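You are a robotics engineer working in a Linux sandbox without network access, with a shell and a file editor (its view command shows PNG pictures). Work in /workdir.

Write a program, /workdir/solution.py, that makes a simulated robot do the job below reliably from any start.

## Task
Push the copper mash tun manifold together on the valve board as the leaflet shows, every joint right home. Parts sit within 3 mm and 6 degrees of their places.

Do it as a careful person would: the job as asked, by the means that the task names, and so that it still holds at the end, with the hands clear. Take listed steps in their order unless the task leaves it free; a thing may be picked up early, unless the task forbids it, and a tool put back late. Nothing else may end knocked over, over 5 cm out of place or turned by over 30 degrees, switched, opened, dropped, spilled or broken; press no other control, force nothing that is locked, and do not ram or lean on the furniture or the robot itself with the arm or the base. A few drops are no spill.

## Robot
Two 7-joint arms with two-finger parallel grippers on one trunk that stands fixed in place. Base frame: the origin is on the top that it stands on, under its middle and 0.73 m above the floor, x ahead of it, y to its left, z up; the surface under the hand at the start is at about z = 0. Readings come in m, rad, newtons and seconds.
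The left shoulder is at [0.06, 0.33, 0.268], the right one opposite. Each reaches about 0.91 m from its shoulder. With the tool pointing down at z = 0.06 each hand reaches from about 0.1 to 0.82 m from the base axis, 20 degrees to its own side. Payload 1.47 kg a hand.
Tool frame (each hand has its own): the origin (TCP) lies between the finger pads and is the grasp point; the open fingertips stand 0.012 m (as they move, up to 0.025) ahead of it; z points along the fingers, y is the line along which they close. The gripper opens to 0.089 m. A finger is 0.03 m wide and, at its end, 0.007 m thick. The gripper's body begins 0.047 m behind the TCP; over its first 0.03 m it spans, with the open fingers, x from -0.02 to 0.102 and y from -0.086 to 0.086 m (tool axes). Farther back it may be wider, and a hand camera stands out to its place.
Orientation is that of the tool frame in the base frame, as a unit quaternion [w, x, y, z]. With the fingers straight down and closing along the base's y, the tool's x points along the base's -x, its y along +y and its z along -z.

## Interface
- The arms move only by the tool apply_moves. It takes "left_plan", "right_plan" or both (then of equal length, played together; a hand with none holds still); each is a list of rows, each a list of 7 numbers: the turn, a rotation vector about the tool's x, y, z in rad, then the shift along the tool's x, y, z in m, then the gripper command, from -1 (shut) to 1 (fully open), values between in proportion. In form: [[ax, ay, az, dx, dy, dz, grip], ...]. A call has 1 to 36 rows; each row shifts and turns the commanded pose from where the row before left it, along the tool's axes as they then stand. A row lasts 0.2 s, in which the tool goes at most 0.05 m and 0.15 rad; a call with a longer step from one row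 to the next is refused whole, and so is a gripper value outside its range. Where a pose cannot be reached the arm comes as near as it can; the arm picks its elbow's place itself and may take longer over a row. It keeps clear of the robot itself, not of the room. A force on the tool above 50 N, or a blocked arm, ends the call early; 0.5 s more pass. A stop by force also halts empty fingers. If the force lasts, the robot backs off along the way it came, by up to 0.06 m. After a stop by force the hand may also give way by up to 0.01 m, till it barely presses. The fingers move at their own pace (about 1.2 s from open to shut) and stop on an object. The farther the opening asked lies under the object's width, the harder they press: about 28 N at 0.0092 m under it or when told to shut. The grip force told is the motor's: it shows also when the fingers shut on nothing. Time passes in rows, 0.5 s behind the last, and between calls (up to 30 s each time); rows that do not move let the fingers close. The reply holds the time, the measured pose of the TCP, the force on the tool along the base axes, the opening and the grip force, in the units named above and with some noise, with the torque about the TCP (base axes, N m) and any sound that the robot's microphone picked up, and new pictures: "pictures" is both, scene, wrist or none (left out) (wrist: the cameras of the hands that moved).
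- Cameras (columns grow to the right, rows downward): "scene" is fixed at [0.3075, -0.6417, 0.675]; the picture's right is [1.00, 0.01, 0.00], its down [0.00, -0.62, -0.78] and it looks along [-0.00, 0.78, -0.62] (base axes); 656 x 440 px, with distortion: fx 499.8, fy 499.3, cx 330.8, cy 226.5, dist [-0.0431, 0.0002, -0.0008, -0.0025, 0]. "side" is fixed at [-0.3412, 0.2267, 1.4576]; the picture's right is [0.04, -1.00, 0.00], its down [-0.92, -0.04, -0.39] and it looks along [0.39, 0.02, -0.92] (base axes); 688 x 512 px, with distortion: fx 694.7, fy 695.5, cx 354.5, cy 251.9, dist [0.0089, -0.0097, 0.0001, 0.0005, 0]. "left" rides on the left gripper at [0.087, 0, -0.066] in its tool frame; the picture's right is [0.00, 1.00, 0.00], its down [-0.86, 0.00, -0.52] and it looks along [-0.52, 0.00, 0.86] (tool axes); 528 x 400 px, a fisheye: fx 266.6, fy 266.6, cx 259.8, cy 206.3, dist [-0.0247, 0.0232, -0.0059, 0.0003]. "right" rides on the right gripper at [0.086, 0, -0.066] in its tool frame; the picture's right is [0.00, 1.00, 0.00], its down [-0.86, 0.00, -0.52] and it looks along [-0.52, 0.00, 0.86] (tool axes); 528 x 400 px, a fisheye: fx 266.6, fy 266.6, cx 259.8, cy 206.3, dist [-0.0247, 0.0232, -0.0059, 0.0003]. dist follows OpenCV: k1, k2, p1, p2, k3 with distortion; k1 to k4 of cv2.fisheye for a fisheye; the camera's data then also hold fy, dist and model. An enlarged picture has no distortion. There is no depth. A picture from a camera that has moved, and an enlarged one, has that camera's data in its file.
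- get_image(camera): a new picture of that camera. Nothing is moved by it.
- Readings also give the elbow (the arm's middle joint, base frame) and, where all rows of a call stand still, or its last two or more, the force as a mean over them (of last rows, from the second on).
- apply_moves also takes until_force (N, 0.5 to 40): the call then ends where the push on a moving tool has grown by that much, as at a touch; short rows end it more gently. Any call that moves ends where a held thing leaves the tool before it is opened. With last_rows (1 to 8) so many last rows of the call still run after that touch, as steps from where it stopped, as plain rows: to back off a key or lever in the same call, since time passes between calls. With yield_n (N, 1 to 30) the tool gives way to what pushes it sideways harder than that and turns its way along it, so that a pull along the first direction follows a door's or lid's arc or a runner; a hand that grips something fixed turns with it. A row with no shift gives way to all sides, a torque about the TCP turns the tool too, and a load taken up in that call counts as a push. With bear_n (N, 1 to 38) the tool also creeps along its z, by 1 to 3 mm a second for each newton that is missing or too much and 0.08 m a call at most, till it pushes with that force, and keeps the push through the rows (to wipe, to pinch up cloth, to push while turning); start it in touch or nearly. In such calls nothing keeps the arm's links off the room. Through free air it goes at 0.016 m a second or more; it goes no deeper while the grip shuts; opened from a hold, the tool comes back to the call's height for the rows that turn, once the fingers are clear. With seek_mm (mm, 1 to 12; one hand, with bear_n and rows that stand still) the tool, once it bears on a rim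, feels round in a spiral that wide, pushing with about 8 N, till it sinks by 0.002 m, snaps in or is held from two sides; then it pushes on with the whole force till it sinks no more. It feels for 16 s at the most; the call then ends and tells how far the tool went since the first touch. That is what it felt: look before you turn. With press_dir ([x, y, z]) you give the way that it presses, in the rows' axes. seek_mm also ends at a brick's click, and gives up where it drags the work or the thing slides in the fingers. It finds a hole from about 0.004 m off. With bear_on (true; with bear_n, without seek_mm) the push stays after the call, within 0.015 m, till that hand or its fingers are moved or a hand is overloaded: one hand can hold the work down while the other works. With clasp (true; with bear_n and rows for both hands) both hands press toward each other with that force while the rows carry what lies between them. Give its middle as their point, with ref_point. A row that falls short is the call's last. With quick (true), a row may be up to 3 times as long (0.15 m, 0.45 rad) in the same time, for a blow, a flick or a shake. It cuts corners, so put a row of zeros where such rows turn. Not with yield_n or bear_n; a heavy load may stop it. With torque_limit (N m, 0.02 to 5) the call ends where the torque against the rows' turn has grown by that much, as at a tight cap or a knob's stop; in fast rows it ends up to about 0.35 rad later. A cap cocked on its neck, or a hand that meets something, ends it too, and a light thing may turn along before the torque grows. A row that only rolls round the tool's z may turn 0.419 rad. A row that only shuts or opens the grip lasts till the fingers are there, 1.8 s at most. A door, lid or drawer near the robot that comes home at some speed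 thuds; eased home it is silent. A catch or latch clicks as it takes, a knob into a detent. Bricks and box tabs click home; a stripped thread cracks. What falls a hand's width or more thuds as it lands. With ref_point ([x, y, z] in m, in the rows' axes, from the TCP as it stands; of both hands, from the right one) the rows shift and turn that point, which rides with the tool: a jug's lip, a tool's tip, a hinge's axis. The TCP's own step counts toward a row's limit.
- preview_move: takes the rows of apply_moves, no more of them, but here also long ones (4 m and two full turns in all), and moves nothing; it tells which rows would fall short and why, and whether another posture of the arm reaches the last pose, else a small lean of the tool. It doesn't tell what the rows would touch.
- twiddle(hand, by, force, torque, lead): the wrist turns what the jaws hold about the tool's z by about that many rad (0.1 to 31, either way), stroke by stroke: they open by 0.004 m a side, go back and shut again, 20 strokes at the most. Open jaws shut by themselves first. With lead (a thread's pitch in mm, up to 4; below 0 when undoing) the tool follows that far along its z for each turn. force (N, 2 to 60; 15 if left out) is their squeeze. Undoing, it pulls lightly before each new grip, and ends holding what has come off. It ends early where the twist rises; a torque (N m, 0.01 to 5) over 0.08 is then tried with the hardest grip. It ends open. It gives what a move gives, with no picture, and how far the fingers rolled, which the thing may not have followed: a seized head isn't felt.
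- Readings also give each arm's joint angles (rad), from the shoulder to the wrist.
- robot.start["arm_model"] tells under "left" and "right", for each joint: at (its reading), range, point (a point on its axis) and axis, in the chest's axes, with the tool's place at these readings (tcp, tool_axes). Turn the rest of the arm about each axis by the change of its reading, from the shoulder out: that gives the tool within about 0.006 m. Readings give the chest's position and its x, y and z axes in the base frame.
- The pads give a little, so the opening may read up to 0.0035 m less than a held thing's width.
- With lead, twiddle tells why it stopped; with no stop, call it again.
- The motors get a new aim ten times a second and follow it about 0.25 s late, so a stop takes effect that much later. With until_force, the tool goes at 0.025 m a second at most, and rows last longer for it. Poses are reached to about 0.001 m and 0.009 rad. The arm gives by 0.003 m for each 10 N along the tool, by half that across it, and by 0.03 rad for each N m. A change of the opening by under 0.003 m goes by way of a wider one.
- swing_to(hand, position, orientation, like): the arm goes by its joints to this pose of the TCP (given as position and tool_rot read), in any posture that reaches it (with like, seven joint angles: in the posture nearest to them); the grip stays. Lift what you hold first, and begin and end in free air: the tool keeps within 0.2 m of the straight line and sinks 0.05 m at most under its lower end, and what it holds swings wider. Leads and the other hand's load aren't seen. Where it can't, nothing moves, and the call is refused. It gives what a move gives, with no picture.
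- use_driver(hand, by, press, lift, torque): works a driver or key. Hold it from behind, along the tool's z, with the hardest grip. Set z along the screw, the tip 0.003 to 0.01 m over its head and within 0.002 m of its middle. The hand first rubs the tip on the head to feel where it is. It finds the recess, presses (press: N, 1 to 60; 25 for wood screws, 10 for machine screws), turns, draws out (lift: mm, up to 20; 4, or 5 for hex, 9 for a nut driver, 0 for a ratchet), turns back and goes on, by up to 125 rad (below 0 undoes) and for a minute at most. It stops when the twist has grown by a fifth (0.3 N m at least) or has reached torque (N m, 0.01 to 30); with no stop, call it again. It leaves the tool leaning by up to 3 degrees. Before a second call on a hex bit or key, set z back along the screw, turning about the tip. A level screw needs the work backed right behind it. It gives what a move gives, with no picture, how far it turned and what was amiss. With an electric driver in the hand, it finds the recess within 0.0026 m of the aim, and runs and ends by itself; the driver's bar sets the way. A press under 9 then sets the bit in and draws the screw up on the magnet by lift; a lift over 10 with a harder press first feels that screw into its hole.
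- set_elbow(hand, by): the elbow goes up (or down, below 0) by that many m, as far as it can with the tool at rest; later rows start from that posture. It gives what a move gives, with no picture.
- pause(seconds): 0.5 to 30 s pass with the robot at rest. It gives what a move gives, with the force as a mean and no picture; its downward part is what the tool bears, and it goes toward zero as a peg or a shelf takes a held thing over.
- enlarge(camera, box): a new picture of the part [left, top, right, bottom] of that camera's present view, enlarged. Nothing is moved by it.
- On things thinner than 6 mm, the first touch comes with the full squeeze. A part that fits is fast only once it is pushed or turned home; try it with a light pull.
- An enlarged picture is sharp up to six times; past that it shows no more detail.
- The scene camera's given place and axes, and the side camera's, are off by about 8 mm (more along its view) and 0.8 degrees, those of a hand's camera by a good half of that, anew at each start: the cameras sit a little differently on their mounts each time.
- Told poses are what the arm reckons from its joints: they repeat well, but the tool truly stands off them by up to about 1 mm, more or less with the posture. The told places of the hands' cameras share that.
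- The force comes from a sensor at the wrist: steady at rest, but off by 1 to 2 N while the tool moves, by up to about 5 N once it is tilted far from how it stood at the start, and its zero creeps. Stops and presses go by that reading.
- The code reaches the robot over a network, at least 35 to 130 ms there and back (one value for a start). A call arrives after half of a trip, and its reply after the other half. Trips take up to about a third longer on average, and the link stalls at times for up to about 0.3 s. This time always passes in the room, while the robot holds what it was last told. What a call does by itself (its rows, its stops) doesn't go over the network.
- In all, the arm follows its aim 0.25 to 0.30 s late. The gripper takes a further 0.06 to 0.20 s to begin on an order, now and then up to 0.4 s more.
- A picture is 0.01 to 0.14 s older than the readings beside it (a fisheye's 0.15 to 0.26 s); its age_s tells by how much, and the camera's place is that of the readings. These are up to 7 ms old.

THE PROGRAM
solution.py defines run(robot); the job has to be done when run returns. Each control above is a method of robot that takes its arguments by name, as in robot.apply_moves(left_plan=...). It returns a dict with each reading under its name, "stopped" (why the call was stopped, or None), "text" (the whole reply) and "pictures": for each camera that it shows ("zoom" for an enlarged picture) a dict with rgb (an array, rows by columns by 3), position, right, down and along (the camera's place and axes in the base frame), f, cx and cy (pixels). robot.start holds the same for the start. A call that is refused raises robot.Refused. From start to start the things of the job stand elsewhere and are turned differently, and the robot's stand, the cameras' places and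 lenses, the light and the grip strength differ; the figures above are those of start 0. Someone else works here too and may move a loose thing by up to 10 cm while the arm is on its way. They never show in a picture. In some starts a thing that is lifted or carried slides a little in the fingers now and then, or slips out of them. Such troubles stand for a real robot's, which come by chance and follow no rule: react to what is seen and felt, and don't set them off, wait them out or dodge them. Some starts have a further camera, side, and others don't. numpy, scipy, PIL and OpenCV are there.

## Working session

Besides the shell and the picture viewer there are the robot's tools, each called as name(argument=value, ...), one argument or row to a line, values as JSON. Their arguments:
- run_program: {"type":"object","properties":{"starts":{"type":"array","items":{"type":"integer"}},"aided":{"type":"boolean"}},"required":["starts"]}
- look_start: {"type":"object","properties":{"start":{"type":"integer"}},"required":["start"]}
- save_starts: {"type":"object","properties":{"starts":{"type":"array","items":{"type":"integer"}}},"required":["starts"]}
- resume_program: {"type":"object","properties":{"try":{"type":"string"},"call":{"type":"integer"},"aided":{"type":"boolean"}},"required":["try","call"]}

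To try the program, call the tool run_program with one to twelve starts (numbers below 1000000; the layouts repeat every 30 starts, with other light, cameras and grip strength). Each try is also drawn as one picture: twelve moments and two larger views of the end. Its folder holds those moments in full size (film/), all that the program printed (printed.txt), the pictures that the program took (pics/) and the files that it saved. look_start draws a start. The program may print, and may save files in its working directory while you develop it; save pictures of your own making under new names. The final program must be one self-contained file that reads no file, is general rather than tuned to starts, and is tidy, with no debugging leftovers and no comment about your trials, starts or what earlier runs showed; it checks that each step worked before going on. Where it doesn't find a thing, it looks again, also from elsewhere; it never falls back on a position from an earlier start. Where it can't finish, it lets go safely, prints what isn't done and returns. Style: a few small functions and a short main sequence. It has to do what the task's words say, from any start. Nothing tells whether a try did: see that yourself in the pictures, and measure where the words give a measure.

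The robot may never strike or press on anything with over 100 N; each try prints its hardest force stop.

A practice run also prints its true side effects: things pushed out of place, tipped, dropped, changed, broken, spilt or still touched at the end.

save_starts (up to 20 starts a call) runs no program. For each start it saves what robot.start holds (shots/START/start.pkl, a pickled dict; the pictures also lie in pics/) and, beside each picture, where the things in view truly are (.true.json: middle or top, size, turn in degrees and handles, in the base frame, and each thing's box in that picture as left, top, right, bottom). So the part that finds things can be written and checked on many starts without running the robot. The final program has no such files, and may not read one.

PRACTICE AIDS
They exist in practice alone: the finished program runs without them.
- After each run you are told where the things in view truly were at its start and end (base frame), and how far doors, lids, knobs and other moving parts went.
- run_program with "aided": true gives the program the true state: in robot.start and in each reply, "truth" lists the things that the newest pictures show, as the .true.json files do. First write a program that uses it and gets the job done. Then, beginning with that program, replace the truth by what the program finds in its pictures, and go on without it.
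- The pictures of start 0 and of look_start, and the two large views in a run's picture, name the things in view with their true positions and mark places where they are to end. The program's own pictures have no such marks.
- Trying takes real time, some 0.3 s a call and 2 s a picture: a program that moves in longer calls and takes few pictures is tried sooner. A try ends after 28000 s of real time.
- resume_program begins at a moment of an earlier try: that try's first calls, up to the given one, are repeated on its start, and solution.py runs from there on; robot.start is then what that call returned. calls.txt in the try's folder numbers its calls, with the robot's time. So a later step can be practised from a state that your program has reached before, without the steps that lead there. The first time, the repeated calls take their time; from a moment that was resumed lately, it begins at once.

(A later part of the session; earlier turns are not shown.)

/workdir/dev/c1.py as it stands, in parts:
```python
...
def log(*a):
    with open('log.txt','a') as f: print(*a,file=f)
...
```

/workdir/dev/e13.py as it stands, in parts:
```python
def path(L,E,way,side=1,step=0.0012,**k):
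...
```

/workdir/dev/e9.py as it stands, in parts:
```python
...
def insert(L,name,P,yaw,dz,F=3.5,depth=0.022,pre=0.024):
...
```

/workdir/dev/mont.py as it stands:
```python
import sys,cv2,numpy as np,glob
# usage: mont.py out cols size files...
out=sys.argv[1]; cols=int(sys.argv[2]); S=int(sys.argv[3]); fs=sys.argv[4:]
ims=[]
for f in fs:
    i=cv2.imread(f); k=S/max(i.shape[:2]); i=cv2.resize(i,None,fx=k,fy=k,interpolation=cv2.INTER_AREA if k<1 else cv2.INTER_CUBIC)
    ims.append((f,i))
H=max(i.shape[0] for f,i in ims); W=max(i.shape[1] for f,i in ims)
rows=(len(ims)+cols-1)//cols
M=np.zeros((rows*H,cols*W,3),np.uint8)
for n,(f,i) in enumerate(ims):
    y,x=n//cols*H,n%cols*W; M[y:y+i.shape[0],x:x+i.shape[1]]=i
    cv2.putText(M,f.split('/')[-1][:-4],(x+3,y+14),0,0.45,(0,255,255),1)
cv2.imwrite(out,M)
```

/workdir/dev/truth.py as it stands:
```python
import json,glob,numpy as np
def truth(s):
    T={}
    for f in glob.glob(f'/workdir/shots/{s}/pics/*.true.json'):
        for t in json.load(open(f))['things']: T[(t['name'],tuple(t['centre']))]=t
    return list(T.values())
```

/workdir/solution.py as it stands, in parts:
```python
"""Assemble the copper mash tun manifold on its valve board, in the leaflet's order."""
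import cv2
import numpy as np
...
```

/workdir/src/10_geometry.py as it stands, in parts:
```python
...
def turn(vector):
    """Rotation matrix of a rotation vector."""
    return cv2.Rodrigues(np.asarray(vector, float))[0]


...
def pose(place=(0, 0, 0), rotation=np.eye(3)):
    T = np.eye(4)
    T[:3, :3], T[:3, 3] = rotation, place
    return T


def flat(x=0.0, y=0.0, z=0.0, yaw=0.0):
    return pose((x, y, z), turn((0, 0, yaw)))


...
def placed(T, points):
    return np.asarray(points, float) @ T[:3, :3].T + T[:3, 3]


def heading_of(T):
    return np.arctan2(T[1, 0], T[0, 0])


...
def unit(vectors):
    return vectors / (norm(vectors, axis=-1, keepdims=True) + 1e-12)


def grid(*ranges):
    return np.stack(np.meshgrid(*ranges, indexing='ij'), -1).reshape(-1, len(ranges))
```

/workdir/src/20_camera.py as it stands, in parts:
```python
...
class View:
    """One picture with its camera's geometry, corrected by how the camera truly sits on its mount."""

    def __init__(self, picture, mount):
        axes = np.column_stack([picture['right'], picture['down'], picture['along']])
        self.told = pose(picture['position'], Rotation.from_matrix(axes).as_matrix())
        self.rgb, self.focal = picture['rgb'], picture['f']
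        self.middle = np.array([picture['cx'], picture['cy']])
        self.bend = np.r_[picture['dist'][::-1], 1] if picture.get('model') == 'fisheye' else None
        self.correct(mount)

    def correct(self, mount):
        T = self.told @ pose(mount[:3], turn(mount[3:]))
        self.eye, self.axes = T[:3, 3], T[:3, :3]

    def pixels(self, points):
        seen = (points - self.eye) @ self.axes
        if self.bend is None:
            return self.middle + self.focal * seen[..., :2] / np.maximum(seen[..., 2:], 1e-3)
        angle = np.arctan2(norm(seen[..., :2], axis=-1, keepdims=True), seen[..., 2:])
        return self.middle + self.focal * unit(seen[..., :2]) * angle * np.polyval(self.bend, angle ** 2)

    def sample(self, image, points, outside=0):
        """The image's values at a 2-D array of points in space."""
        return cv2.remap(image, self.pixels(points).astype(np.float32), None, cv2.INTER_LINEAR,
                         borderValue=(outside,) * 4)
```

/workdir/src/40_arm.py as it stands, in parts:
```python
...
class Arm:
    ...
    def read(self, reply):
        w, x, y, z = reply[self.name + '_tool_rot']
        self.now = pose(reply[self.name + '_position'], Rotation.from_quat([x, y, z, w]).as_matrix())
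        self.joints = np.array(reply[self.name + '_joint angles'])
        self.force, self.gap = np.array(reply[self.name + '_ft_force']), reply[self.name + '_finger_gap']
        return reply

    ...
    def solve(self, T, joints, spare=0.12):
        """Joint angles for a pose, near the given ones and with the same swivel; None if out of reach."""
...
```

View /tmp/m.png

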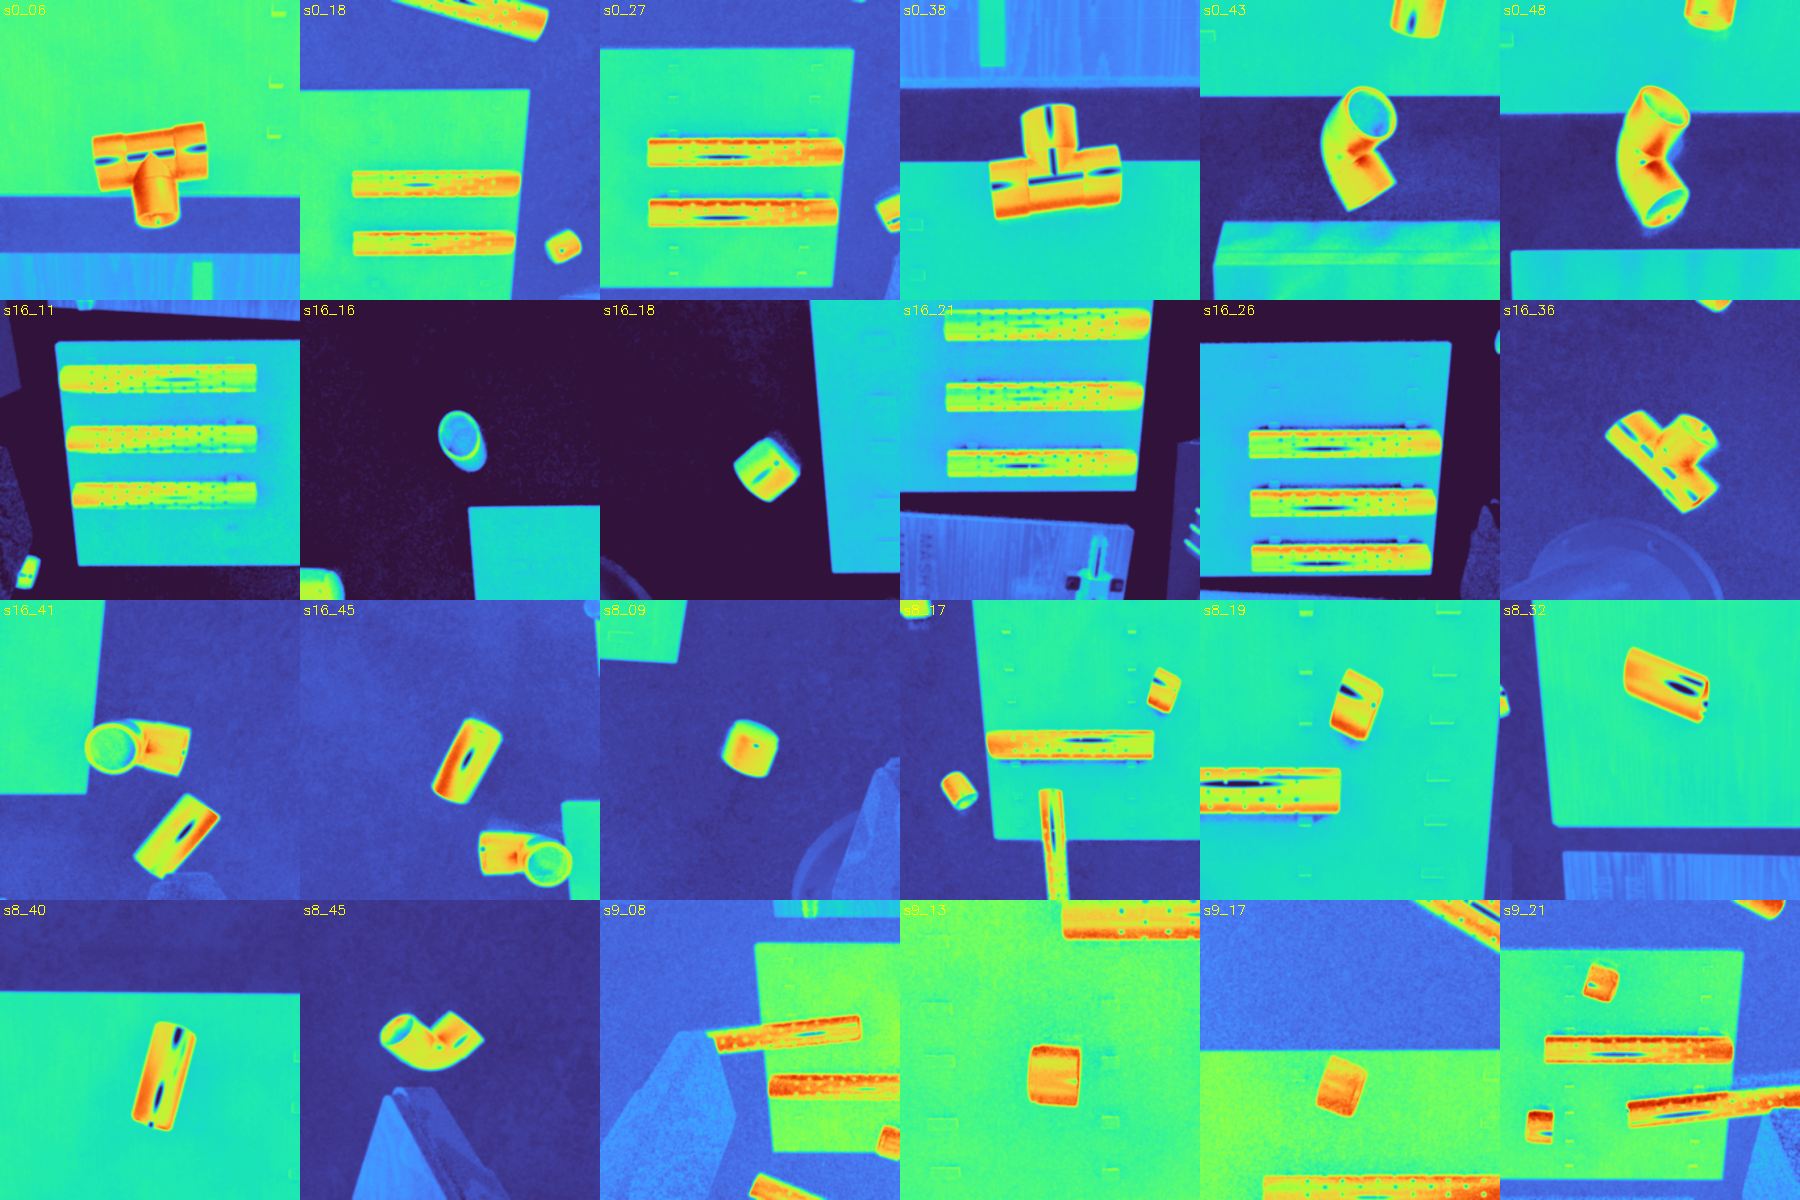

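```bash
cd /workdir; cat > dev/off.py <<'EOF'
import glob,pickle,sys,os,time
for f in sorted(glob.glob('/workdir/src/[0-8]*.py')): exec(compile(open(f).read(),f,'exec'))
np.set_printoptions(precision=4,suppress=True,linewidth=170)
def load(s): return pickle.load(open(sorted(glob.glob(f'/workdir/runs/01[78]_start{s}/S.pkl'))[-1],'rb'))
sys.path.insert(0,'/workdir/dev')
from truth import truth
EOF
python3 - <<'EOF'
exec(open('dev/off.py').read())
# colour statistics: R,G,B of tray / table / board / copper at several brightnesses
for s in (0,8,9,16):
    S=load(s)
    for h in ('left','right'):
        px=np.concatenate([cv2.GaussianBlur(d['pic']['rgb'],(0,0),2)[::6,::6].reshape(-1,3) for d in S if d['tag']=='zoom' and d['hand']==h]).astype(float)
        print(s,h,'darkest',np.percentile(px,0.05,axis=0))
        for lo,hi in ((25,35),(40,55),(70,90),(110,140)):
            p=px[(px[:,1]>lo)&(px[:,1]<hi)]
            if len(p)<200: continue
            a=np.log(p[:,0]/p[:,1]); H,e=np.histogram(a,np.arange(-.3,1.3,.02)); H=np.convolve(H,[1,2,3,2,1],'same')
            pk=[i for i in range(2,len(H)-2) if H[i]==H[i-2:i+3].max() and H[i]>0.03*H.max()]
            print('    G',lo,hi,[(round(e[i]+.01,2).item(),round(np.median(np.log(p[abs(a-e[i])<.03,1]/p[abs(a-e[i])<.03,2])),2).item()) for i in pk])
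EOF
```

```text
0 left darkest [23. 21. 19.]
    G 25 35 [(0.15, 0.11), (0.31, 0.19), (0.63, 0.35)]
    G 40 55 [(0.13, 0.1), (0.39, 0.34), (0.61, 0.44), (0.73, 0.54)]
    G 70 90 [(0.11, 0.07), (0.41, 0.44)]
    G 110 140 [(0.09, 0.06), (0.27, 0.36), (0.41, 0.45)]
0 right darkest [30. 22. 20.]
    G 25 35 [(0.15, 0.11), (0.33, 0.19), (0.63, 0.26)]
    G 40 55 [(0.07, 0.05), (0.41, 0.34), (0.61, 0.45), (0.73, 0.53)]
    G 70 90 [(0.05, 0.04), (0.35, 0.37), (0.61, 0.54)]
    G 110 140 [(0.03, 0.03), (0.35, 0.38)]
8 left darkest [31. 24. 22.]
    G 25 35 [(0.13, 0.13), (0.45, 0.23), (0.69, 0.38)]
    G 40 55 [(0.05, 0.07), (0.57, 0.42), (0.73, 0.5)]
    G 70 90 [(0.07, 0.09), (0.23, 0.24), (0.35, 0.39), (0.63, 0.59)]
    G 110 140 [(0.07, 0.08), (0.35, 0.41)]
8 right darkest [30. 26. 22.]
    G 25 35 [(0.09, 0.06), (0.67, 0.29)]
    G 40 55 [(0.09, 0.07), (0.37, 0.28), (0.63, 0.45)]
    G 70 90 [(0.07, 0.06), (0.23, 0.26), (0.35, 0.38), (0.63, 0.57)]
    G 110 140 [(0.05, 0.06), (0.37, 0.43)]
9 left darkest [25. 20. 17.]
    G 25 35 [(0.21, 0.16), (0.65, 0.44)]
    G 40 55 [(0.17, 0.15), (0.47, 0.49), (0.77, 0.63)]
    G 70 90 [(0.13, 0.12), (0.27, 0.25), (0.43, 0.46)]
    G 110 140 [(0.13, 0.11), (0.43, 0.47)]
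9 right darkest [33. 30. 27.]
    G 40 55 [(0.07, 0.07), (0.33, 0.24), (0.67, 0.45)]
    G 70 90 [(0.03, 0.05), (0.19, 0.28), (0.31, 0.32), (0.61, 0.55)]
    G 110 140 [(0.01, 0.04), (0.31, 0.37)]
16 left darkest [21. 19. 19.]
    G 25 35 [(0.03, 0.04), (0.29, 0.27), (0.43, 0.25), (0.63, 0.35)]
    G 40 55 [(0.01, 0.05), (0.31, 0.37), (0.61, 0.51)]
    G 70 90 [(-0.01, 0.04), (0.27, 0.34)]
    G 110 140 [(-0.01, 0.03), (0.15, 0.33)]
16 right darkest [32. 24. 20.]
    G 25 35 [(0.11, 0.1), (0.45, 0.21)]
    G 40 55 [(0.11, 0.12), (0.39, 0.28), (0.63, 0.47)]
    G 70 90 [(0.09, 0.11), (0.37, 0.41), (0.61, 0.58)]
    G 110 140 [(0.05, 0.08), (0.37, 0.43)]
```

```bash
cd /workdir; cat > src/15_shapes.py <<'EOF'
# ---------------------------------------------------------------- shapes
# A shape is a list of convex solids, each given by its corner points. A part's x axis points
# toward the joint that it is pushed onto; the board's points along the main line to the valve.

def tube(start, end, radius, end_radius=None):
    start, end = np.array(start, float), np.array(end, float)
    side = unit(np.cross(end - start, (0, 0, 1)))
    around = np.linspace(0, 2 * np.pi, 24, endpoint=False)
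    ring = np.outer(np.cos(around), side) + np.outer(np.sin(around), (0, 0, 1))
    return np.vstack([start + radius * ring, end + (end_radius or radius) * ring])


def block(xs, ys, zs):
    return grid(xs, ys, zs).astype(float)


def socket(direction):
    return tube(0.0145 * np.array(direction), REACH * np.array(direction), SOCKET)


BEND = [(0.0145 * (1 - np.sin(a)), 0.0145 * (1 - np.cos(a)), 0) for a in np.linspace(0, np.pi / 2, 5)]
SHAPES = {
    'tee': [socket((1, 0, 0)), socket((-1, 0, 0)), socket((0, 1, 0)),
            tube((-0.015, 0, 0), (0.015, 0, 0), WAIST), tube((0, 0, 0), (0, 0.015, 0), WAIST)],
    'elbow': [socket((1, 0, 0)), socket((0, 1, 0))] + [tube(a, b, WAIST) for a, b in zip(BEND, BEND[1:])],
    'short pipe': [tube((-0.023, 0, 0), (0.023, 0, 0), PIPE)],
    'drilled pipe': [tube((-0.075, 0, 0), (0.075, 0, 0), PIPE)],
    'stop end': [np.vstack([tube((-0.008, 0, 0), (0.011, 0, 0), SOCKET), tube((-0.011, 0, 0), (0, 0, 0), 0.012)])],
    'board': [block((-0.249, 0.1398), (-0.0318, 0.191), (BOARD_TOP - 1e-4, BOARD_TOP))],
    'stub': [tube((-0.0185, 0, 0), (0.0185, 0, 0), PIPE)],
}


class Thing:
    def __init__(self, kind, T):
        self.kind, self.T = kind, T

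    def solids(self):
        return [placed(self.T, solid) for solid in SHAPES[self.kind]]

EOF
cat > src/00_head.py <<'EOF'
"""Assemble the copper mash tun manifold on its valve board, in the leaflet's order."""
import cv2
import numpy as np
from numpy.linalg import inv, norm
from scipy.spatial.transform import Rotation

FULL_OPENING = 0.089
PIPE, SOCKET, WAIST = 0.011, 0.0135, 0.0124     # outer radii
REACH = 0.031                                   # from a fitting's middle to its mouths
BOARD_TOP = 0.0175

EOF
cat >> src/20_camera.py <<'EOF'
    @cached_property
    def redness(self):
        """log(red / green): highest on copper, middling on wood, lowest on the table; blind to shadows."""
        rgb = np.maximum(cv2.GaussianBlur(self.rgb.astype(np.float32), (0, 0), 0.9) - 8, 4)
        return np.log(rgb[..., 0] / rgb[..., 1])

    @cached_property
    def brightness(self):
        return cv2.GaussianBlur(self.rgb[..., 1].astype(np.float32), (0, 0), 0.6) / 200

    def cover(self, solids):
        """Mask of the pixels that the solids cover."""
        mask = np.zeros(self.rgb.shape[:2], np.uint8)
        for solid in solids:
            hull = cv2.convexHull(np.clip(16 * self.pixels(solid), -1e5, 1e5).astype(np.int32))
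            cv2.fillConvexPoly(mask, hull, 1, shift=4)
        return mask

    def outline(self, solids, others, spacing):
        """Points on the silhouette of the solids that no solid hides, with their outward image normals."""
        points, normals = [], []
        for solid in solids:
            corners = solid[cv2.convexHull(self.pixels(solid).astype(np.float32), returnPoints=False).ravel()]
            sides = np.roll(corners, -1, 0) - corners
            ends = np.cumsum(norm(sides, axis=1))
            along = np.arange(spacing / 2, ends[-1], spacing)
            side = np.searchsorted(ends, along)
            points.append(corners[side] + sides[side] + unit(sides[side]) * (along - ends[side])[:, None])
            tangent = self.pixels(points[-1] + 1e-4 * unit(sides[side])) - self.pixels(points[-1])
            normals.append(unit(tangent)[:, ::-1] * (1, -1))
        points, normals = np.vstack(points), np.vstack(normals)
        x, y = np.round(self.pixels(points) + 2.5 * normals).astype(int).T
        hidden = np.pad(self.cover(solids + others)[4:-4, 4:-4], 4, constant_values=1)
        free = hidden[np.clip(y, 0, len(hidden) - 1), np.clip(x, 0, hidden.shape[1] - 1)] == 0
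        return points[free], normals[free]

    def edges(self, image, points, normals, reach):
        """Across each outline point the steepest outward fall of the image: its pixel and its height."""
        scale = self.focal / norm(points.mean(0) - self.eye)
        stride = max(1.0, 0.0003 * scale)
        count = int(max(2, reach * scale / stride)) + 2
        offsets = np.arange(-count, count + 1) * stride
        spots = self.pixels(points)[:, None] + normals[:, None] * offsets[:, None]
        profile = cv2.remap(image, spots.astype(np.float32), None, cv2.INTER_LINEAR, borderMode=cv2.BORDER_REPLICATE)
        fall = profile[:, :-2] - profile[:, 2:]
        near = 1 - 0.5 * (offsets[2:-2] / offsets[-1]) ** 2
        rows, best = np.arange(len(fall)), np.argmax(np.minimum(fall[:, 1:-1], 0.2) * near + 0.2 * fall[:, 1:-1], 1) + 1
        before, top, after = fall[rows, best - 1], fall[rows, best], fall[rows, best + 1]
        fine = np.clip(0.5 * (after - before) / np.maximum(2 * top - before - after, 1e-6), -1, 1)
        return spots[rows, best + 1] + normals * (fine * stride)[:, None], top

EOF
sed -i 's/^import cv2$/from functools import cached_property\n\nimport cv2/' src/00_head.py
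cat > src/30_fit.py <<'EOF'
# ---------------------------------------------------------------- fitting shapes to pictures

PLANAR, SPATIAL = (1e-2, 1e-2, 1e-6, 1e-6, 1e-6, 1e-1), (1e-2, 1e-2, 3e-3, 3e-2, 3e-2, 1e-1)


def nudged(T, change):
    return pose(T[:3, 3] + change[:3], turn(change[3:6]) @ T[:3, :3])


def refine(thing, views, freedom, others=(), reaches=(4, 3, 2, 1.2, 0.8), mount=None):
    """Slide a thing onto the edges in the views, and the camera's mount too where one is given.

    Tells for each view how many metres of the outline lie on an edge, and how many are in sight.
    """
    board = thing.kind == 'board'
    spacing, others = 0.005 if board else 0.0012, [solid for other in others for solid in other.solids()]
    slack = np.r_[freedom, () if mount is None else (1e-2,) * 3 + (2e-2,) * 3]
    for reach in np.array(reaches) / 1000:
        slopes, misses, heights, owner = [np.zeros((0, len(slack)))], [()], [()], [()]
        for number, view in enumerate(views):
            points, normals = view.outline(thing.solids(), others, spacing)
            if board:
                facing = np.sum((view.pixels(points - (0, 0, 0.005)) - view.pixels(points)) * normals, 1) < 0
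                points, normals = points[facing], normals[facing]
            if len(points) < 5:
                continue
            found, height = view.edges(view.brightness if board else view.redness, points, normals, reach)
            metric = normals * norm(points - view.eye, axis=1, keepdims=True) / view.focal
            motions = [np.broadcast_to(axis, points.shape) for axis in np.eye(3)]
            motions += [np.cross(axis, points - thing.T[:3, 3]) for axis in np.eye(3)]
            motions += [-axis for axis in view.axes.T] + [np.cross(points - view.eye, axis) for axis in view.axes.T]
            here = view.pixels(points)
            slopes.append(np.column_stack([np.sum((view.pixels(points + 1e-5 * motion) - here) * metric, 1) / 1e-5
                                           for motion in motions[:len(slack)]]))
            misses.append(np.sum((found - here) * metric, 1))
            heights.append(np.clip((height - 0.02) / 0.06, 0, 1))
            owner.append([number] * len(points))
        J, miss, height, owner = (np.concatenate(each) for each in (slopes, misses, heights, owner))
        change = np.zeros(len(slack))
        for width in (1, 0.5, 0.25):
            weight = height / (1 + ((miss - J @ change) / (width * reach)) ** 2) ** 2 / 1e-6
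            change = np.linalg.solve(J.T * weight @ J + np.diag(slack ** -2), J.T * weight @ miss)
        thing.T = nudged(thing.T, change)
        if mount is not None:
            mount += change[6:]
            for view in views:
                view.correct(mount)
    good = height * np.exp(-((miss - J @ change) / 0.0007) ** 2)
    return spacing * np.array([[good[owner == i].sum(), np.sum(owner == i)] for i in range(len(views))])

EOF
cat > dev/t1.py <<'EOF'
exec(open('/workdir/dev/off.py').read())
def boardT(s):
    b=[t for t in truth(s) if t['name']=='valve board'][0]; y=np.radians(b['yaw']+180); T=flat(*b['centre'][:2],0,y)
    return T@flat(0.0546,-0.0796)
def calib(s,S,h,tags=('first','cal')):
    m=np.zeros(6); V=[View(d['pic'],m) for d in S if d['hand']==h and d['tag'] in tags]
    b=Thing('board',boardT(s)); q=refine(b,V,PLANAR,reaches=(12,10,8,6,4,3,2,2,1.5,1.5),mount=m)
    return m,b,V,q
if __name__=='__main__':
  for s in (0,8,9,16):
    S=load(s)
    for h in ('left','right'):
        t=time.time(); m,b,V,q=calib(s,S,h); t=time.time()-t
        c=placed(b.T,(-0.0546,0.0796,0))
        print(s,h,(m*1e3).round(1),(c*1e3).round(1)[:2],np.degrees(heading_of(b.T)).round(2),(q[:,0]/np.maximum(q[:,1],1e-6)).round(2),q[:,1].round(2),round(t,2))
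        m2,b2,_,_=calib(s,S,h,('first','cal','survey')); print('    all',(m2*1e3).round(1))
        for v in V:
            bb=Thing('board',b.T.copy()); refine(bb,[v],PLANAR,reaches=(2,1.5,1.5)); print('        ',((bb.T-b.T)[:2,3]*1e3).round(2),np.degrees(heading_of(bb.T)-heading_of(b.T)).round(2),end='')
        print()
EOF
python3 dev/t1.py
```

```text
0 left [ -1.3  -2.4   7.1   5.   10.2 -23.6] [346.  245.5] 91.65 [0.69 0.53 0.89 0.57 0.67] [1.23 1.08 1.08 1.23 1.05] 0.1
    all [ 0.9 -2.8  7.3  3.3 -0.9  1.8]
         [ 0.29 -0.18] -0.22         [-0.02  0.08] 0.13         [-0.04 -0.23] 0.04         [-0.57 -0.28] 0.07         [-0.04  2.07] 0.07
0 right [ 1.2 -0.8  4.5 -5.1 -7.7  4.8] [346.5 245.1] 89.83 [0.92 0.81 0.95 0.72 0.83] [0.05 1.23 1.23 0.66 1.23] 0.09
    all [ 1.2 -0.8  4.5 -5.3 -7.4  3.9]
         [-0.48  0.  ] 0.12         [-0.09  0.04] 0.01         [-0.    0.18] 0.03         [ 0.76 -0.12] -0.1         [ 0.04 -0.51] -0.09
8 left [ -2.9  -4.7   5.2  -2.  -11.7  34.3] [ 348.5 -270.9] -93.07 [0.   0.86 0.77 0.74 0.75] [0.   0.94 0.68 0.7  1.  ] 0.08
    all [-5.2 -4.7  5.2 -2.6  0.3  1. ]
         [0. 0.] 0.0         [ 0.14 -0.18] 0.06         [-0.86  0.2 ] -0.2         [-0.13  0.35] -0.2         [0.01 0.9 ] -0.02
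8 right [-3.2 -0.7 -4.4 -3.3  5.4 -9.5] [ 354.1 -269.8] -90.77 [0.65 0.8  0.87 0.8  0.86] [1.23 0.98 1.18 1.04 1.13] 0.1
    all [-3.3 -0.2 -4.3 -1.5  5.5 -6.2]
         [0.05 0.86] 0.06         [-0.04 -0.23] 0.08         [0.06 0.18] -0.02         [-0.08 -0.5 ] -0.0         [ 0.04 -0.23] -0.01
9 left [ 1.6 -2.8 -6.3  4.5  2.5 -6. ] [337.3  53.6] 90.33 [0.71 0.66 0.38 0.69 0.85] [0.9  1.23 1.12 1.23 1.14] 0.11
    all [ 1.8 -2.2 -6.2  6.3  1.8 -4.2]
         [-0.01 -0.79] 0.03         [ 0.12 -0.15] 0.13         [-0.57  1.51] -0.14         [0.1  0.83] -0.01         [ 0.05 -0.11] -0.09
9 right [ 4.3 -2.7  0.6 -1.6 -6.  -2.9] [337.8  52.8] 90.1 [0.76 0.87 0.85 0.27 0.6 ] [0.44 1.04 1.23 0.96 1.23] 0.09
    all [ 4.8 -1.9  0.7  0.  -7.4 -1.1]
         [-0.8  -0.01] 0.33         [-0.2   0.12] 0.05         [0.22 0.03] 0.0         [-1.41  1.22] 0.27         [ 0.5  -0.68] -0.26
16 left [  3.1  -0.9   0.5  -1.7 -11.9  25. ] [346.4 155.7] 85.07 [0.64 0.58 0.8  0.87 0.86] [1.23 1.14 1.08 1.23 1.07] 0.11
    all [ 1.  -0.5  0.6 -0.2 -1.9  5.6]
         [-0.16 -0.43] 0.2         [-0.03  1.1 ] -0.07         [0.26 0.42] -0.07         [-0.17  0.16] 0.03         [ 0.1  -0.43] -0.06
16 right [-0.7  3.6 -1.5 -0.2  6.3  1.9] [345.9 156.8] 86.55 [0.92 0.85 0.94 0.67 0.88] [0.23 1.15 1.23 0.84 1.23] 0.1
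    all [-0.3  3.9 -1.4  0.8  4.4  4.3]
         [ 0.28 -0.02] -0.09         [-0.08  0.24] 0.06         [0.05 0.06] 0.05         [ 0.01 -0.32] -0.16         [ 0.04 -0.14] -0.08
```

```bash
cd /workdir; cat >> src/15_shapes.py <<'EOF'

def fingertip(opening):
    """How far the fingertips stand ahead of the TCP."""
    return 0.025 - 0.013 * (max(opening - 0.018, 0) / 0.071) ** 2


def hand_solids(opening):
    """Fingers, knuckles and body in the tool's frame."""
    y, z = opening / 2, fingertip(opening)
    finger = np.vstack([block((-0.015, 0.015), (y, y + 0.007), (z,)),
                        block((-0.015, 0.015), (y, y + 0.017), (z - 0.02, z - 0.05))])
    knuckle = np.vstack([block((-0.014, 0.014), (y - 0.004, y + 0.02), (z - 0.045,)),
                         block((-0.01, 0.01), (0.02, y + 0.042), (-0.055, -0.075)),
                         block((-0.01, 0.01), (0.02, 0.055), (-0.105,))])
    body = np.vstack([block((-0.021, 0.021), (-0.05, 0.05), (-0.062,)), block((-0.036, 0.036), (-0.05, 0.05), (-0.11,))])
    return [finger, finger * (1, -1, 1), knuckle, knuckle * (1, -1, 1), body]

EOF
python3 - <<'EOF'
exec(open('dev/off.py').read())
os.system('rm /tmp/v/*')
S=load(0); m=np.array([0.9,-2.8,7.3,3.3,-0.9,1.8])*1e-3
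S2=pickle.load(open('runs/012_start5/S.pkl','rb'))
L=[(d['pic'],d['now'],d['gap'],m) for d in S if d['tag']=='survey'][:1]+[(d['pic'],pose(d['p'],d['R']),d['gap'],m*0) for d in S2 if d['tag'].startswith(('over ','after '))][:8]
for i,(pic,T,g,m) in enumerate(L):
    v=View(pic,m); im=np.clip(pic['rgb'][...,::-1]*1.6,0,255).astype(np.uint8).copy()
    for s in hand_solids(g):
        cv2.polylines(im,[cv2.convexHull(v.pixels(placed(T,s)).astype(np.int32))],True,(0,255,0),1)
    cv2.imwrite(f'/tmp/v/{i}_{g:.3f}.png',im)
EOF
python3 dev/mont.py /tmp/m.png 3 528 $(ls /tmp/v/* | sed -n '1,5p;8p')
```

```text
(no output)
```

View /tmp/m.png

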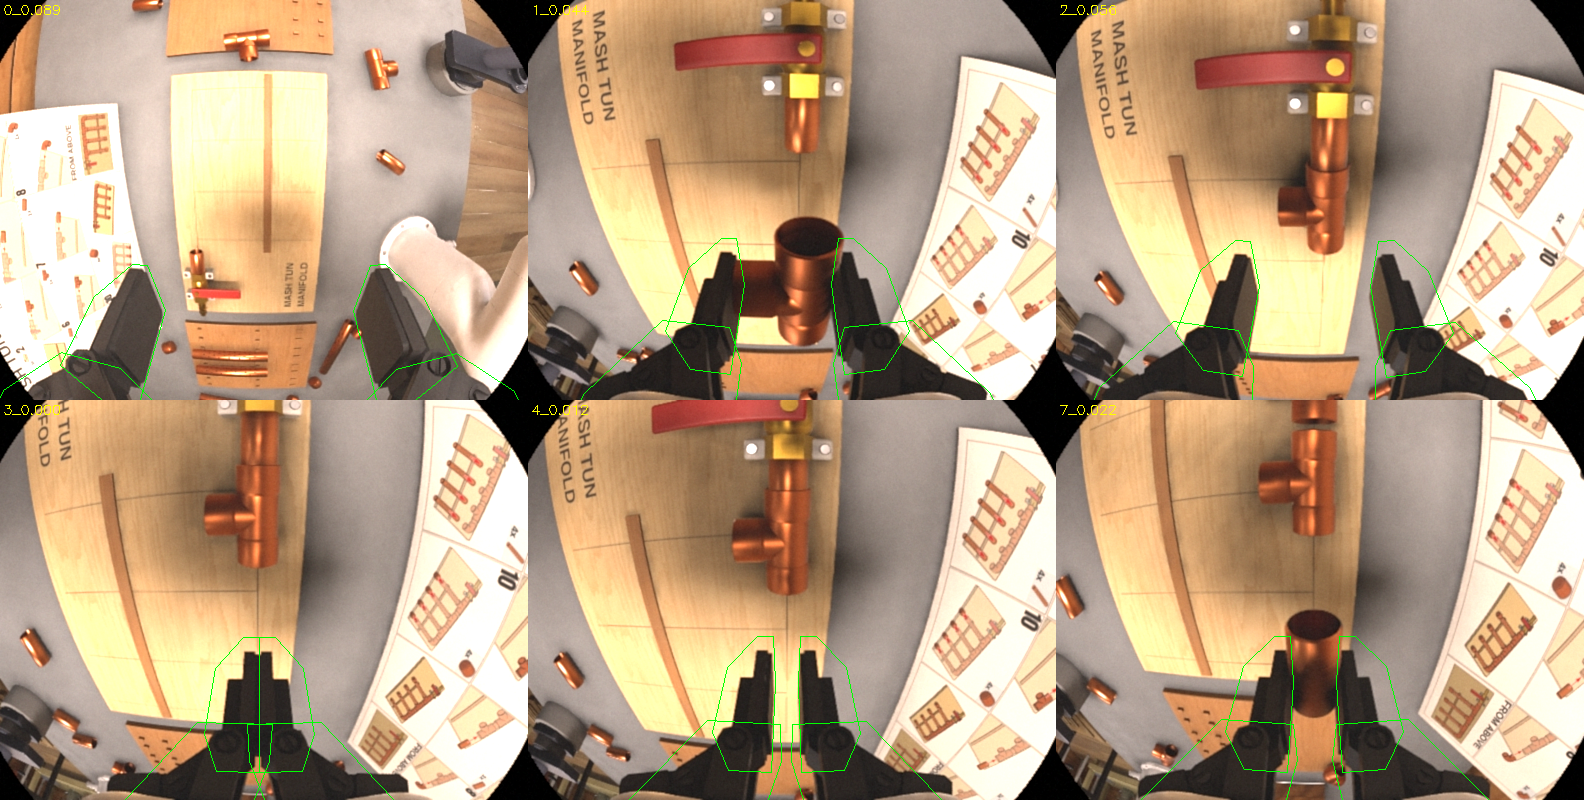

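```bash
cd /workdir; python3 - <<'EOF'
import re
p='src/15_shapes.py'; s=open(p).read()
s=s.replace("(y, y + 0.017), (z - 0.02, z - 0.05)","(y, y + 0.013), (z - 0.015, z - 0.05)"); open(p,'w').write(s)
p='src/20_camera.py'; s=open(p).read()
s=s.replace("""    def __init__(self, picture, mount):
""","""    def __init__(self, picture, mount, hand=()):
""").replace("""self.rgb, self.focal = picture['rgb'], picture['f']""","""self.rgb, self.focal, self.hand = picture['rgb'], picture['f'], list(hand)""")
s=s.replace("""    def cover(self, solids):
        \"\"\"Mask of the pixels that the solids cover.\"\"\"
        mask = np.zeros(self.rgb.shape[:2], np.uint8)
""","""    @cached_property
    def blind(self):
        \"\"\"Mask of the pixels that tell nothing: the hand's own fingers and the picture's rim.\"\"\"
        dark = cv2.dilate((self.rgb.max(2) < 4).astype(np.uint8), np.ones((15, 15), np.uint8))
        fingers = cv2.dilate(self.cover(self.hand), np.ones((7, 7), np.uint8))
        return np.pad((fingers | dark * (self.bend is not None))[4:-4, 4:-4], 4, constant_values=1)

    def cover(self, solids):
        \"\"\"Mask of the pixels that the solids cover.\"\"\"
        mask = np.zeros(self.rgb.shape[:2], np.uint8)
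""")
s=s.replace("np.pad(self.cover(solids + others)[4:-4, 4:-4], 4, constant_values=1)","self.cover(solids + others) | self.blind")
open(p,'w').write(s)
EOF
cat >> dev/off.py <<'EOF'
def view(d,m): 
    T=d['now'] if 'now' in d else pose(d['p'],d['R'])
    return View(d['pic'],m,[placed(T,s) for s in hand_solids(d['gap'])])
def boardT(s):
    b=[t for t in truth(s) if t['name']=='valve board'][0]; y=np.radians(b['yaw']+180); T=flat(*b['centre'][:2],0,y)
    return T@flat(0.0546,-0.0796)
def calib(s,S,h,tags=('first','cal','survey')):
    m=np.zeros(6); V=[view(d,m) for d in S if d['hand']==h and d['tag'] in tags]
    b=Thing('board',boardT(s)); q=refine(b,V,PLANAR,reaches=(12,10,8,6,4,3,2,2,1.5,1.5),mount=m)
    return m,b,V,q
EOF
cat > dev/t1.py <<'EOF'
exec(open('/workdir/dev/off.py').read())
for s in (0,8,9,16):
    S=load(s)
    for h in ('left','right'):
        m,b,V,q=calib(s,S,h)
        c=placed(b.T,(-0.0546,0.0796,0))
        print(s,h,(m*1e3).round(1),(c*1e3).round(1)[:2],np.degrees(heading_of(b.T)).round(2),(q[:,0]/np.maximum(q[:,1],1e-6)).round(2))
        E=[]
        for v in V:
            P,n=v.outline(b.solids(),[],0.003); f=np.sum((v.pixels(P-(0,0,0.005))-v.pixels(P))*n,1)<0; P,n=P[f],n[f]
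            if len(P)<5: continue
            fd,hh=v.edges(v.brightness,P,n,0.002); r=np.sum((fd-v.pixels(P))*n,1)*norm(P-v.eye,axis=1)/v.focal*1e3; L=placed(inv(b.T),P)
            E.append([np.median(r[k]) if k.sum()>10 else np.nan for k in (L[:,0]<-0.2489,L[:,0]>0.1397,L[:,1]<-0.0317,L[:,1]>0.1909)])
        print(np.array(E).T.round(1))
EOF
python3 dev/t1.py
```

```text
0 left [ 0.8 -2.8  7.3  3.4 -0.7  1.9] [346.  245.4] 90.07 [0.31 0.62 0.93 0.46 0.7  0.87 0.82 0.72 0.65]
[[ 0.1  0.1  0.1 -0.4 -1.1  0.1  0.1 -1.6  nan]
 [ 0.3  0.8 -0.1 -1.2 -0.2 -0.1  0.2  nan  nan]
 [ 2.1  0.8 -0.1 -0.9 -0.3  0.1  0.4 -0.1  0.6]
 [-1.5  0.   0.1 -0.  -0.1  0.2 -0.1  0.   0.2]]
0 right [ 1.1 -0.9  4.4 -5.5 -7.3  3.8] [346.3 245.1] 89.9 [0.8  0.89 0.95 0.73 0.83 0.73 0.  ]
[[ nan -0.  -0.2 -0.   0.4  nan]
 [ nan -0.9  0.   nan -0.   nan]
 [ nan -0.1 -0.   0.1  0.   0.5]
 [ nan  0.  -0.  -0.8  0.1  0.1]]
8 left [-5.2 -4.8  5.2 -3.1  0.3  1. ] [ 354.5 -270.1] -91.04 [0.   0.89 0.75 0.81 0.92 0.97 0.  ]
[[-0.1 -0.   0.   nan  nan]
 [ nan  nan  nan -0.2  nan]
 [-0.   0.1 -0.1  0.  -0. ]
 [ 0.3 -0.6  0.6  0.   0. ]]
8 right [-3.3 -0.2 -4.3 -1.5  5.4 -6.2] [ 354.1 -270.1] -90.94 [0.55 0.91 0.9  0.88 0.9  0.36 0.86 0.7  0.81]
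[[ 1.7 -0.1  0.  -0.2  0.3 -0.2 -0.  -2.2  nan]
 [-1.1  nan -0.1  0.2  0.   0.3 -0.1  nan  nan]
 [ 0.2  0.1 -0.1 -0.  -0.1  1.4  0.2  0.   0. ]
 [ 0.1 -0.   0.1 -0.1  0.2 -1.3  0.1 -0.  -0. ]]
9 left [ 1.9 -2.1 -6.2  6.3  1.7 -4.2] [337.1  53.5] 90.2 [0.67 0.6  0.42 0.73 0.9  0.91 0.76 0.7 ]
[[ nan  0.  -1.6 -1.  -0.1  nan  0.1  nan]
 [-1.  -0.9  1.1 -0.1  0.2 -0.1  nan  nan]
 [-0.1  0.3 -0.9 -0.   0.1 -0.  -0.2  0.4]
 [ 0.2 -0.6  0.4 -0.3  0.  -0.1  0.4 -0.2]]
9 right [ 4.7 -1.9  0.7  0.  -7.3 -1.1] [337.5  52.8] 90.03 [0.33 0.93 0.84 0.45 0.46 0.76 0.96 0.92]
[[ nan -0.1  0.1 -0.3  0.1 -0.1  nan  nan]
 [ nan  0.1 -0.1  nan -0.1  nan  nan  nan]
 [ 1.3 -0.1  0.3 -1.1  1.  -0.4 -0.1  0.1]
 [-0.4  0.1 -0.2  0.7 -0.8  0.4  0.1  0.1]]
16 left [ 0.9 -0.6  0.6 -0.2 -1.7  5.7] [346.4 155.9] 86.31 [0.61 0.57 0.9  0.88 0.89 0.88 0.92 0.78 0.87]
[[ 0.6 -1.2 -0.4 -0.  -0.1  0.   nan -0.   nan]
 [-0.9  0.6  0.1 -0.2 -0.4 -0.1  0.3  nan  nan]
 [ 0.3 -0.3  0.1 -0.2  0.2  0.1  0.   0.   0.1]
 [-0.1  0.1  0.   0.  -0.   0.2 -0.1  0.4 -0. ]]
16 right [-0.3  3.8 -1.4  0.7  4.5  4.3] [346.  156.9] 86.41 [0.57 0.92 0.94 0.75 0.85 0.92 0.72]
[[ nan -0.1 -0.1  0.1  0.   nan  nan]
 [ nan -0.   0.1  nan -0.2  nan  nan]
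 [ 0.4 -0.1  0.1  0.3 -0.2 -0.2 -0. ]
 [-0.7 -0.1  0.   0.5 -0.  -0.   0.1]]
```

```bash
cd /workdir; python3 - <<'EOF'
p='src/15_shapes.py'; s=open(p).read()
s=s.replace("(BOARD_TOP - 1e-4, BOARD_TOP)","(-1e-4, 0)"); open(p,'w').write(s)
p='dev/off.py'; s=open(p).read()
s=s.replace("T=flat(*b['centre'][:2],0,y)","T=flat(*b['centre'][:2],BOARD_TOP,y)"); open(p,'w').write(s)
p='src/20_camera.py'; s=open(p).read()
s=s.replace("""    @cached_property
    def redness(self):
        \"\"\"log(red / green): highest on copper, middling on wood, lowest on the table; blind to shadows.\"\"\"
        rgb = np.maximum(cv2.GaussianBlur(self.rgb.astype(np.float32), (0, 0), 0.9) - 8, 4)
        return np.log(rgb[..., 0] / rgb[..., 1])
""","""    @cached_property
    def logs(self):
        return np.log(np.maximum(cv2.GaussianBlur(self.rgb.astype(np.float32), (0, 0), 0.9) - 10, 4))

    @cached_property
    def redness(self):
        \"\"\"log(red / green): highest on copper, middling on wood, lowest on the table; blind to shadows.\"\"\"
        return self.logs[..., 0] - self.logs[..., 1]
""")
open(p,'w').write(s)
EOF
cat >> src/30_fit.py <<'EOF'

def plane(middle, half_x, half_y, cell):
    """A level sheet of points round a middle; rows run along x."""
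    xs, ys = (np.arange(-round(half / cell), round(half / cell) + 1) * cell for half in (half_x, half_y))
    return (grid(xs, ys, [0]) + middle).reshape(len(xs), len(ys), 3)


def disc(width):
    return cv2.getStructuringElement(cv2.MORPH_ELLIPSE, (int(width) // 2 * 2 + 1,) * 2)


def colours(view, sheet):
    """Redness and yellowness on a sheet of points, both counted from the table's grey, and where they are known."""
    logs, known = view.sample(view.logs, sheet), view.sample(view.blind, sheet, 1) == 0
    red, yellow = logs[..., 0] - logs[..., 1], logs[..., 1] - logs[..., 2]
    grey = known & (yellow <= np.percentile(yellow[known], 35)) if known.any() else ~known
    return red - np.median(red[grey]), yellow - np.median(yellow[grey]), known


def copper(view, sheet, cell):
    """From 1 where a small red thing stands out from its ground to -1 where none does; 0 where hidden."""
    red, known = view.sample(view.redness, sheet), view.sample(view.blind, sheet, 1) == 0
    red = cv2.morphologyEx(red * known, cv2.MORPH_CLOSE, disc(0.005 / cell))
    ground = cv2.morphologyEx(red, cv2.MORPH_OPEN, disc(0.044 / cell), borderType=cv2.BORDER_REPLICATE)
    return np.clip((red - ground - 0.16) / 0.05, -1, 1) * known


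def search(kind, rotations, views, maps, sheet):
    """For each rotation the place on the sheet where the shape's silhouette matches the maps best."""
    middle, cell = sheet.mean((0, 1)), sheet[1, 0, 0] - sheet[0, 0, 0]
    half = int(1.2 * max(norm(solid, axis=1).max() for solid in SHAPES[kind]) / cell) + 3
    results = []
    for R in rotations:
        solids, total = [solid @ R.T for solid in SHAPES[kind]], 0
        for view, evidence in zip(views, maps):
            ray, stencil = middle - view.eye, np.zeros((2 * half + 1,) * 2, np.float32)
            for solid in solids:
                corners = (solid[:, :2] - np.outer(solid[:, 2], ray[:2] / ray[2])) / cell + half
                cv2.fillConvexPoly(stencil, cv2.convexHull((16 * corners[:, ::-1]).astype(np.int32)), 1, shift=4)
            total += cv2.filter2D(evidence, -1, 2 * stencil - cv2.dilate(stencil, disc(5)), borderType=cv2.BORDER_CONSTANT)
        best = np.unravel_index(total.argmax(), total.shape)
        results.append((total[best] * cell ** 2, Thing(kind, pose(sheet[best], R))))
    return sorted(results, key=lambda result: -result[0])


def find_board(views):
    """The pale yellow board; its red valve handle tells which way round it lies."""
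    sheet = plane((0.33, 0, BOARD_TOP), 0.33, 0.75, 0.005)
    seen = [colours(view, sheet) for view in views]
    wood = sum(np.where((yellow > 0.15) & (red < 0.24), 1, -1) * known for red, yellow, known in seen)
    spins = [turn((0, 0, yaw)) for yaw in np.radians(np.arange(0, 180, 3))]
    score, board = search('board', spins, views[:1], [np.clip(wood, -1, 1).astype(np.float32)], sheet)[0]
    if score < 0.04:
        return None
    handle = plane((0.084, 0.03, 0.04), 0.02, 0.03, 0.004)
    ways = [board.T, board.T @ flat(*2 * SHAPES['board'][0].mean(0)[:2], 0, np.pi)]
    board.T = max(ways, key=lambda T: max(np.percentile(view.sample(view.redness, placed(T, handle)), 90) for view in views))
    return board


def copper_spots(view, reach=0.23):
    """Middles and lengths of the small copper-coloured patches on the table under the camera."""
    sheet = plane((0.33, view.eye[1], 0.017), 0.37, reach + 0.1, 0.002)
    red = colours(view, sheet)[0]
    mask = cv2.morphologyEx((copper(view, sheet, 0.002) > 0).astype(np.uint8), cv2.MORPH_OPEN, disc(5))
    count, labels = cv2.connectedComponents(mask)
    spots = []
    for patch in (labels == i for i in range(1, count)):
        low, high = sheet[patch].min(0), sheet[patch].max(0)
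        if patch.sum() > 60 and np.percentile(red[patch], 80) > 0.42 and abs((low + high)[1] / 2 - view.eye[1]) < reach:
            spots.append(((low + high) / 2, (high - low).max(), patch.sum(), np.percentile(red[patch], 80)))
    return spots

EOF
cat > dev/t2.py <<'EOF'
exec(open('/workdir/dev/off.py').read())
for s in (0,8,9,16):
    S=load(s); z=np.zeros(6); t=time.time()
    b=find_board([view(d,z) for d in S if d['tag']=='first']); print(s,((b.T-boardT(s))[:2,3]*1e3).round(),np.degrees(heading_of(b.T)-heading_of(boardT(s))).round(),round(time.time()-t,2))
    T=[t for t in truth(s) if t['name']!='valve board']; hit=np.zeros(len(T),int); fp=[]; lo=[]
    for d in S:
        if d['tag']!='survey': continue
        for p,L,n,r in copper_spots(view(d,z)):
            D=[norm(p[:2]-t['centre'][:2]) for t in T]; i=np.argmin(D)
            if D[i]<0.03: hit[i]+=1; lo.append(round(float(r),2))
            else: fp.append((p[:2].round(2).tolist(),round(float(L),2),int(n),round(float(r),2)))
    print('  hits',hit,sorted(lo)[:5],'\n  fp',fp,round(time.time()-t,2))
EOF
python3 dev/t2.py
```

```text
0 [-1.  5.] 0.0 0.26
  hits [2 2 1 1 3 2 2 2 2 2 2 3 2 3 2] [0.52, 0.57, 0.58, 0.62, 0.63] 
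  fp [([0.62, 0.14], 0.06, 130, 0.46), ([0.64, 0.34], 0.02, 75, 0.51), ([0.4, 0.39], 0.09, 589, 0.77), ([0.43, 0.33], 0.04, 191, 0.61), ([0.64, 0.29], 0.02, 74, 0.52), ([0.34, 0.61], 0.05, 270, 0.66), ([0.41, 0.36], 0.09, 515, 0.88), ([0.43, 0.61], 0.08, 440, 0.74), ([0.62, 0.17], 0.07, 187, 0.45)] 0.76
8 [ 1. -6.] 1.0 0.23
  hits [2 2 1 2 2 2 0 2 2 3 2 2 2 2 3] [0.56, 0.58, 0.59, 0.61, 0.62] 
  fp [([0.36, -0.11], 0.16, 1327, 0.61), ([0.32, 0.11], 0.03, 165, 0.64), ([0.43, 0.11], 0.07, 368, 0.69), ([0.16, 0.03], 0.05, 258, 0.58), ([0.27, -0.36], 0.05, 283, 0.66), ([0.33, -0.07], 0.06, 297, 0.62), ([0.4, -0.07], 0.08, 417, 0.7), ([0.68, -0.26], 0.02, 78, 0.47), ([0.29, -0.4], 0.09, 501, 0.65), ([0.27, -0.35], 0.03, 124, 0.65), ([0.64, -0.45], 0.02, 70, 0.5), ([0.68, -0.19], 0.02, 72, 0.44), ([0.3, -0.39], 0.08, 513, 0.93), ([0.27, -0.35], 0.03, 155, 0.64), ([0.65, -0.39], 0.02, 61, 0.44)] 0.73
9 [3. 1.] 0.0 0.27
  hits [2 3 1 2 2 2 3 2 2 2 2 2 2 2 2] [0.52, 0.52, 0.56, 0.57, 0.6] 
  fp [([0.4, 0.21], 0.09, 664, 0.79), ([0.42, 0.15], 0.04, 194, 0.61), ([0.62, 0.02], 0.02, 64, 0.55), ([0.68, 0.04], 0.02, 88, 0.53), ([0.34, 0.4], 0.06, 293, 0.69), ([0.39, 0.17], 0.09, 494, 0.84), ([0.42, 0.4], 0.08, 447, 0.8), ([0.42, 0.12], 0.04, 180, 0.57), ([0.42, 0.15], 0.02, 111, 0.64), ([0.66, -0.17], 0.02, 82, 0.49), ([0.69, 0.1], 0.02, 76, 0.47), ([0.66, -0.1], 0.02, 69, 0.49)] 0.76
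16 [1. 0.] 1.0 0.26
  hits [2 2 2 3 2 2 1 2 2 2 2 3 2 2 2] [0.47, 0.53, 0.61, 0.62, 0.62] 
  fp [([0.44, 0.25], 0.05, 282, 0.68), ([0.57, 0.17], 0.03, 87, 0.42), ([0.58, 0.02], 0.03, 82, 0.49), ([0.58, 0.06], 0.03, 74, 0.51), ([0.6, 0.25], 0.02, 64, 0.55), ([0.67, 0.05], 0.02, 80, 0.53), ([0.34, 0.4], 0.06, 290, 0.68), ([0.42, 0.31], 0.09, 618, 0.81), ([0.42, 0.4], 0.09, 475, 0.73), ([0.44, 0.24], 0.04, 205, 0.61), ([0.66, 0.25], 0.02, 79, 0.53), ([0.34, 0.45], 0.05, 291, 0.67), ([0.41, 0.25], 0.09, 713, 0.87), ([0.42, 0.45], 0.09, 527, 0.76)] 0.71
```

```bash
cd /workdir; cat > dev/t3.py <<'EOF'
exec(open('/workdir/dev/off.py').read())
os.system('rm /tmp/v/*')
for s in (0,8,9,16):
    S=load(s); M={h:calib(s,S,h)[0] for h in ('left','right')}; B=boardT(s); c=placed(B,(-0.0546,0.0796,0))
    sheet=plane((0.33,c[1],0),0.42,0.8,0.004); ims=[]
    for d in S:
        if d['tag'] in('survey',):
            v=view(d,M[d['hand']]); im=v.sample(v.rgb,sheet).astype(np.float32); k=v.sample(v.blind,sheet,1)==0; im[~k]=np.nan; ims.append(im)
    A=np.array(ims); g=np.nan_to_num(A[...,0]-A[...,2]*0.3,nan=1e3); i=g.argmin(0); im=np.take_along_axis(A,i[None,...,None],0)[0]
    im=np.nan_to_num(im).astype(np.uint8)[::-1,::-1,::-1].copy()*1
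    im=cv2.resize(np.clip(im*1.4,0,255).astype(np.uint8),None,fx=2,fy=2)
    for x in np.arange(0,0.75,0.1): r=int((0.75-x)/0.002); cv2.line(im,(0,r),(800,r),(0,255,0),1)
    for y in np.arange(-0.7,0.8,0.1): r=int((0.8-y)/0.002); cv2.line(im,(r,0),(r,15 if abs(y)>0.01 else 420),(0,255,0),1)
    cv2.imwrite(f'/tmp/v/o{s}.png',im)
EOF
python3 dev/t3.py; python3 dev/mont.py /tmp/m.png 2 802 /tmp/v/*
```

```text
(no output)
```

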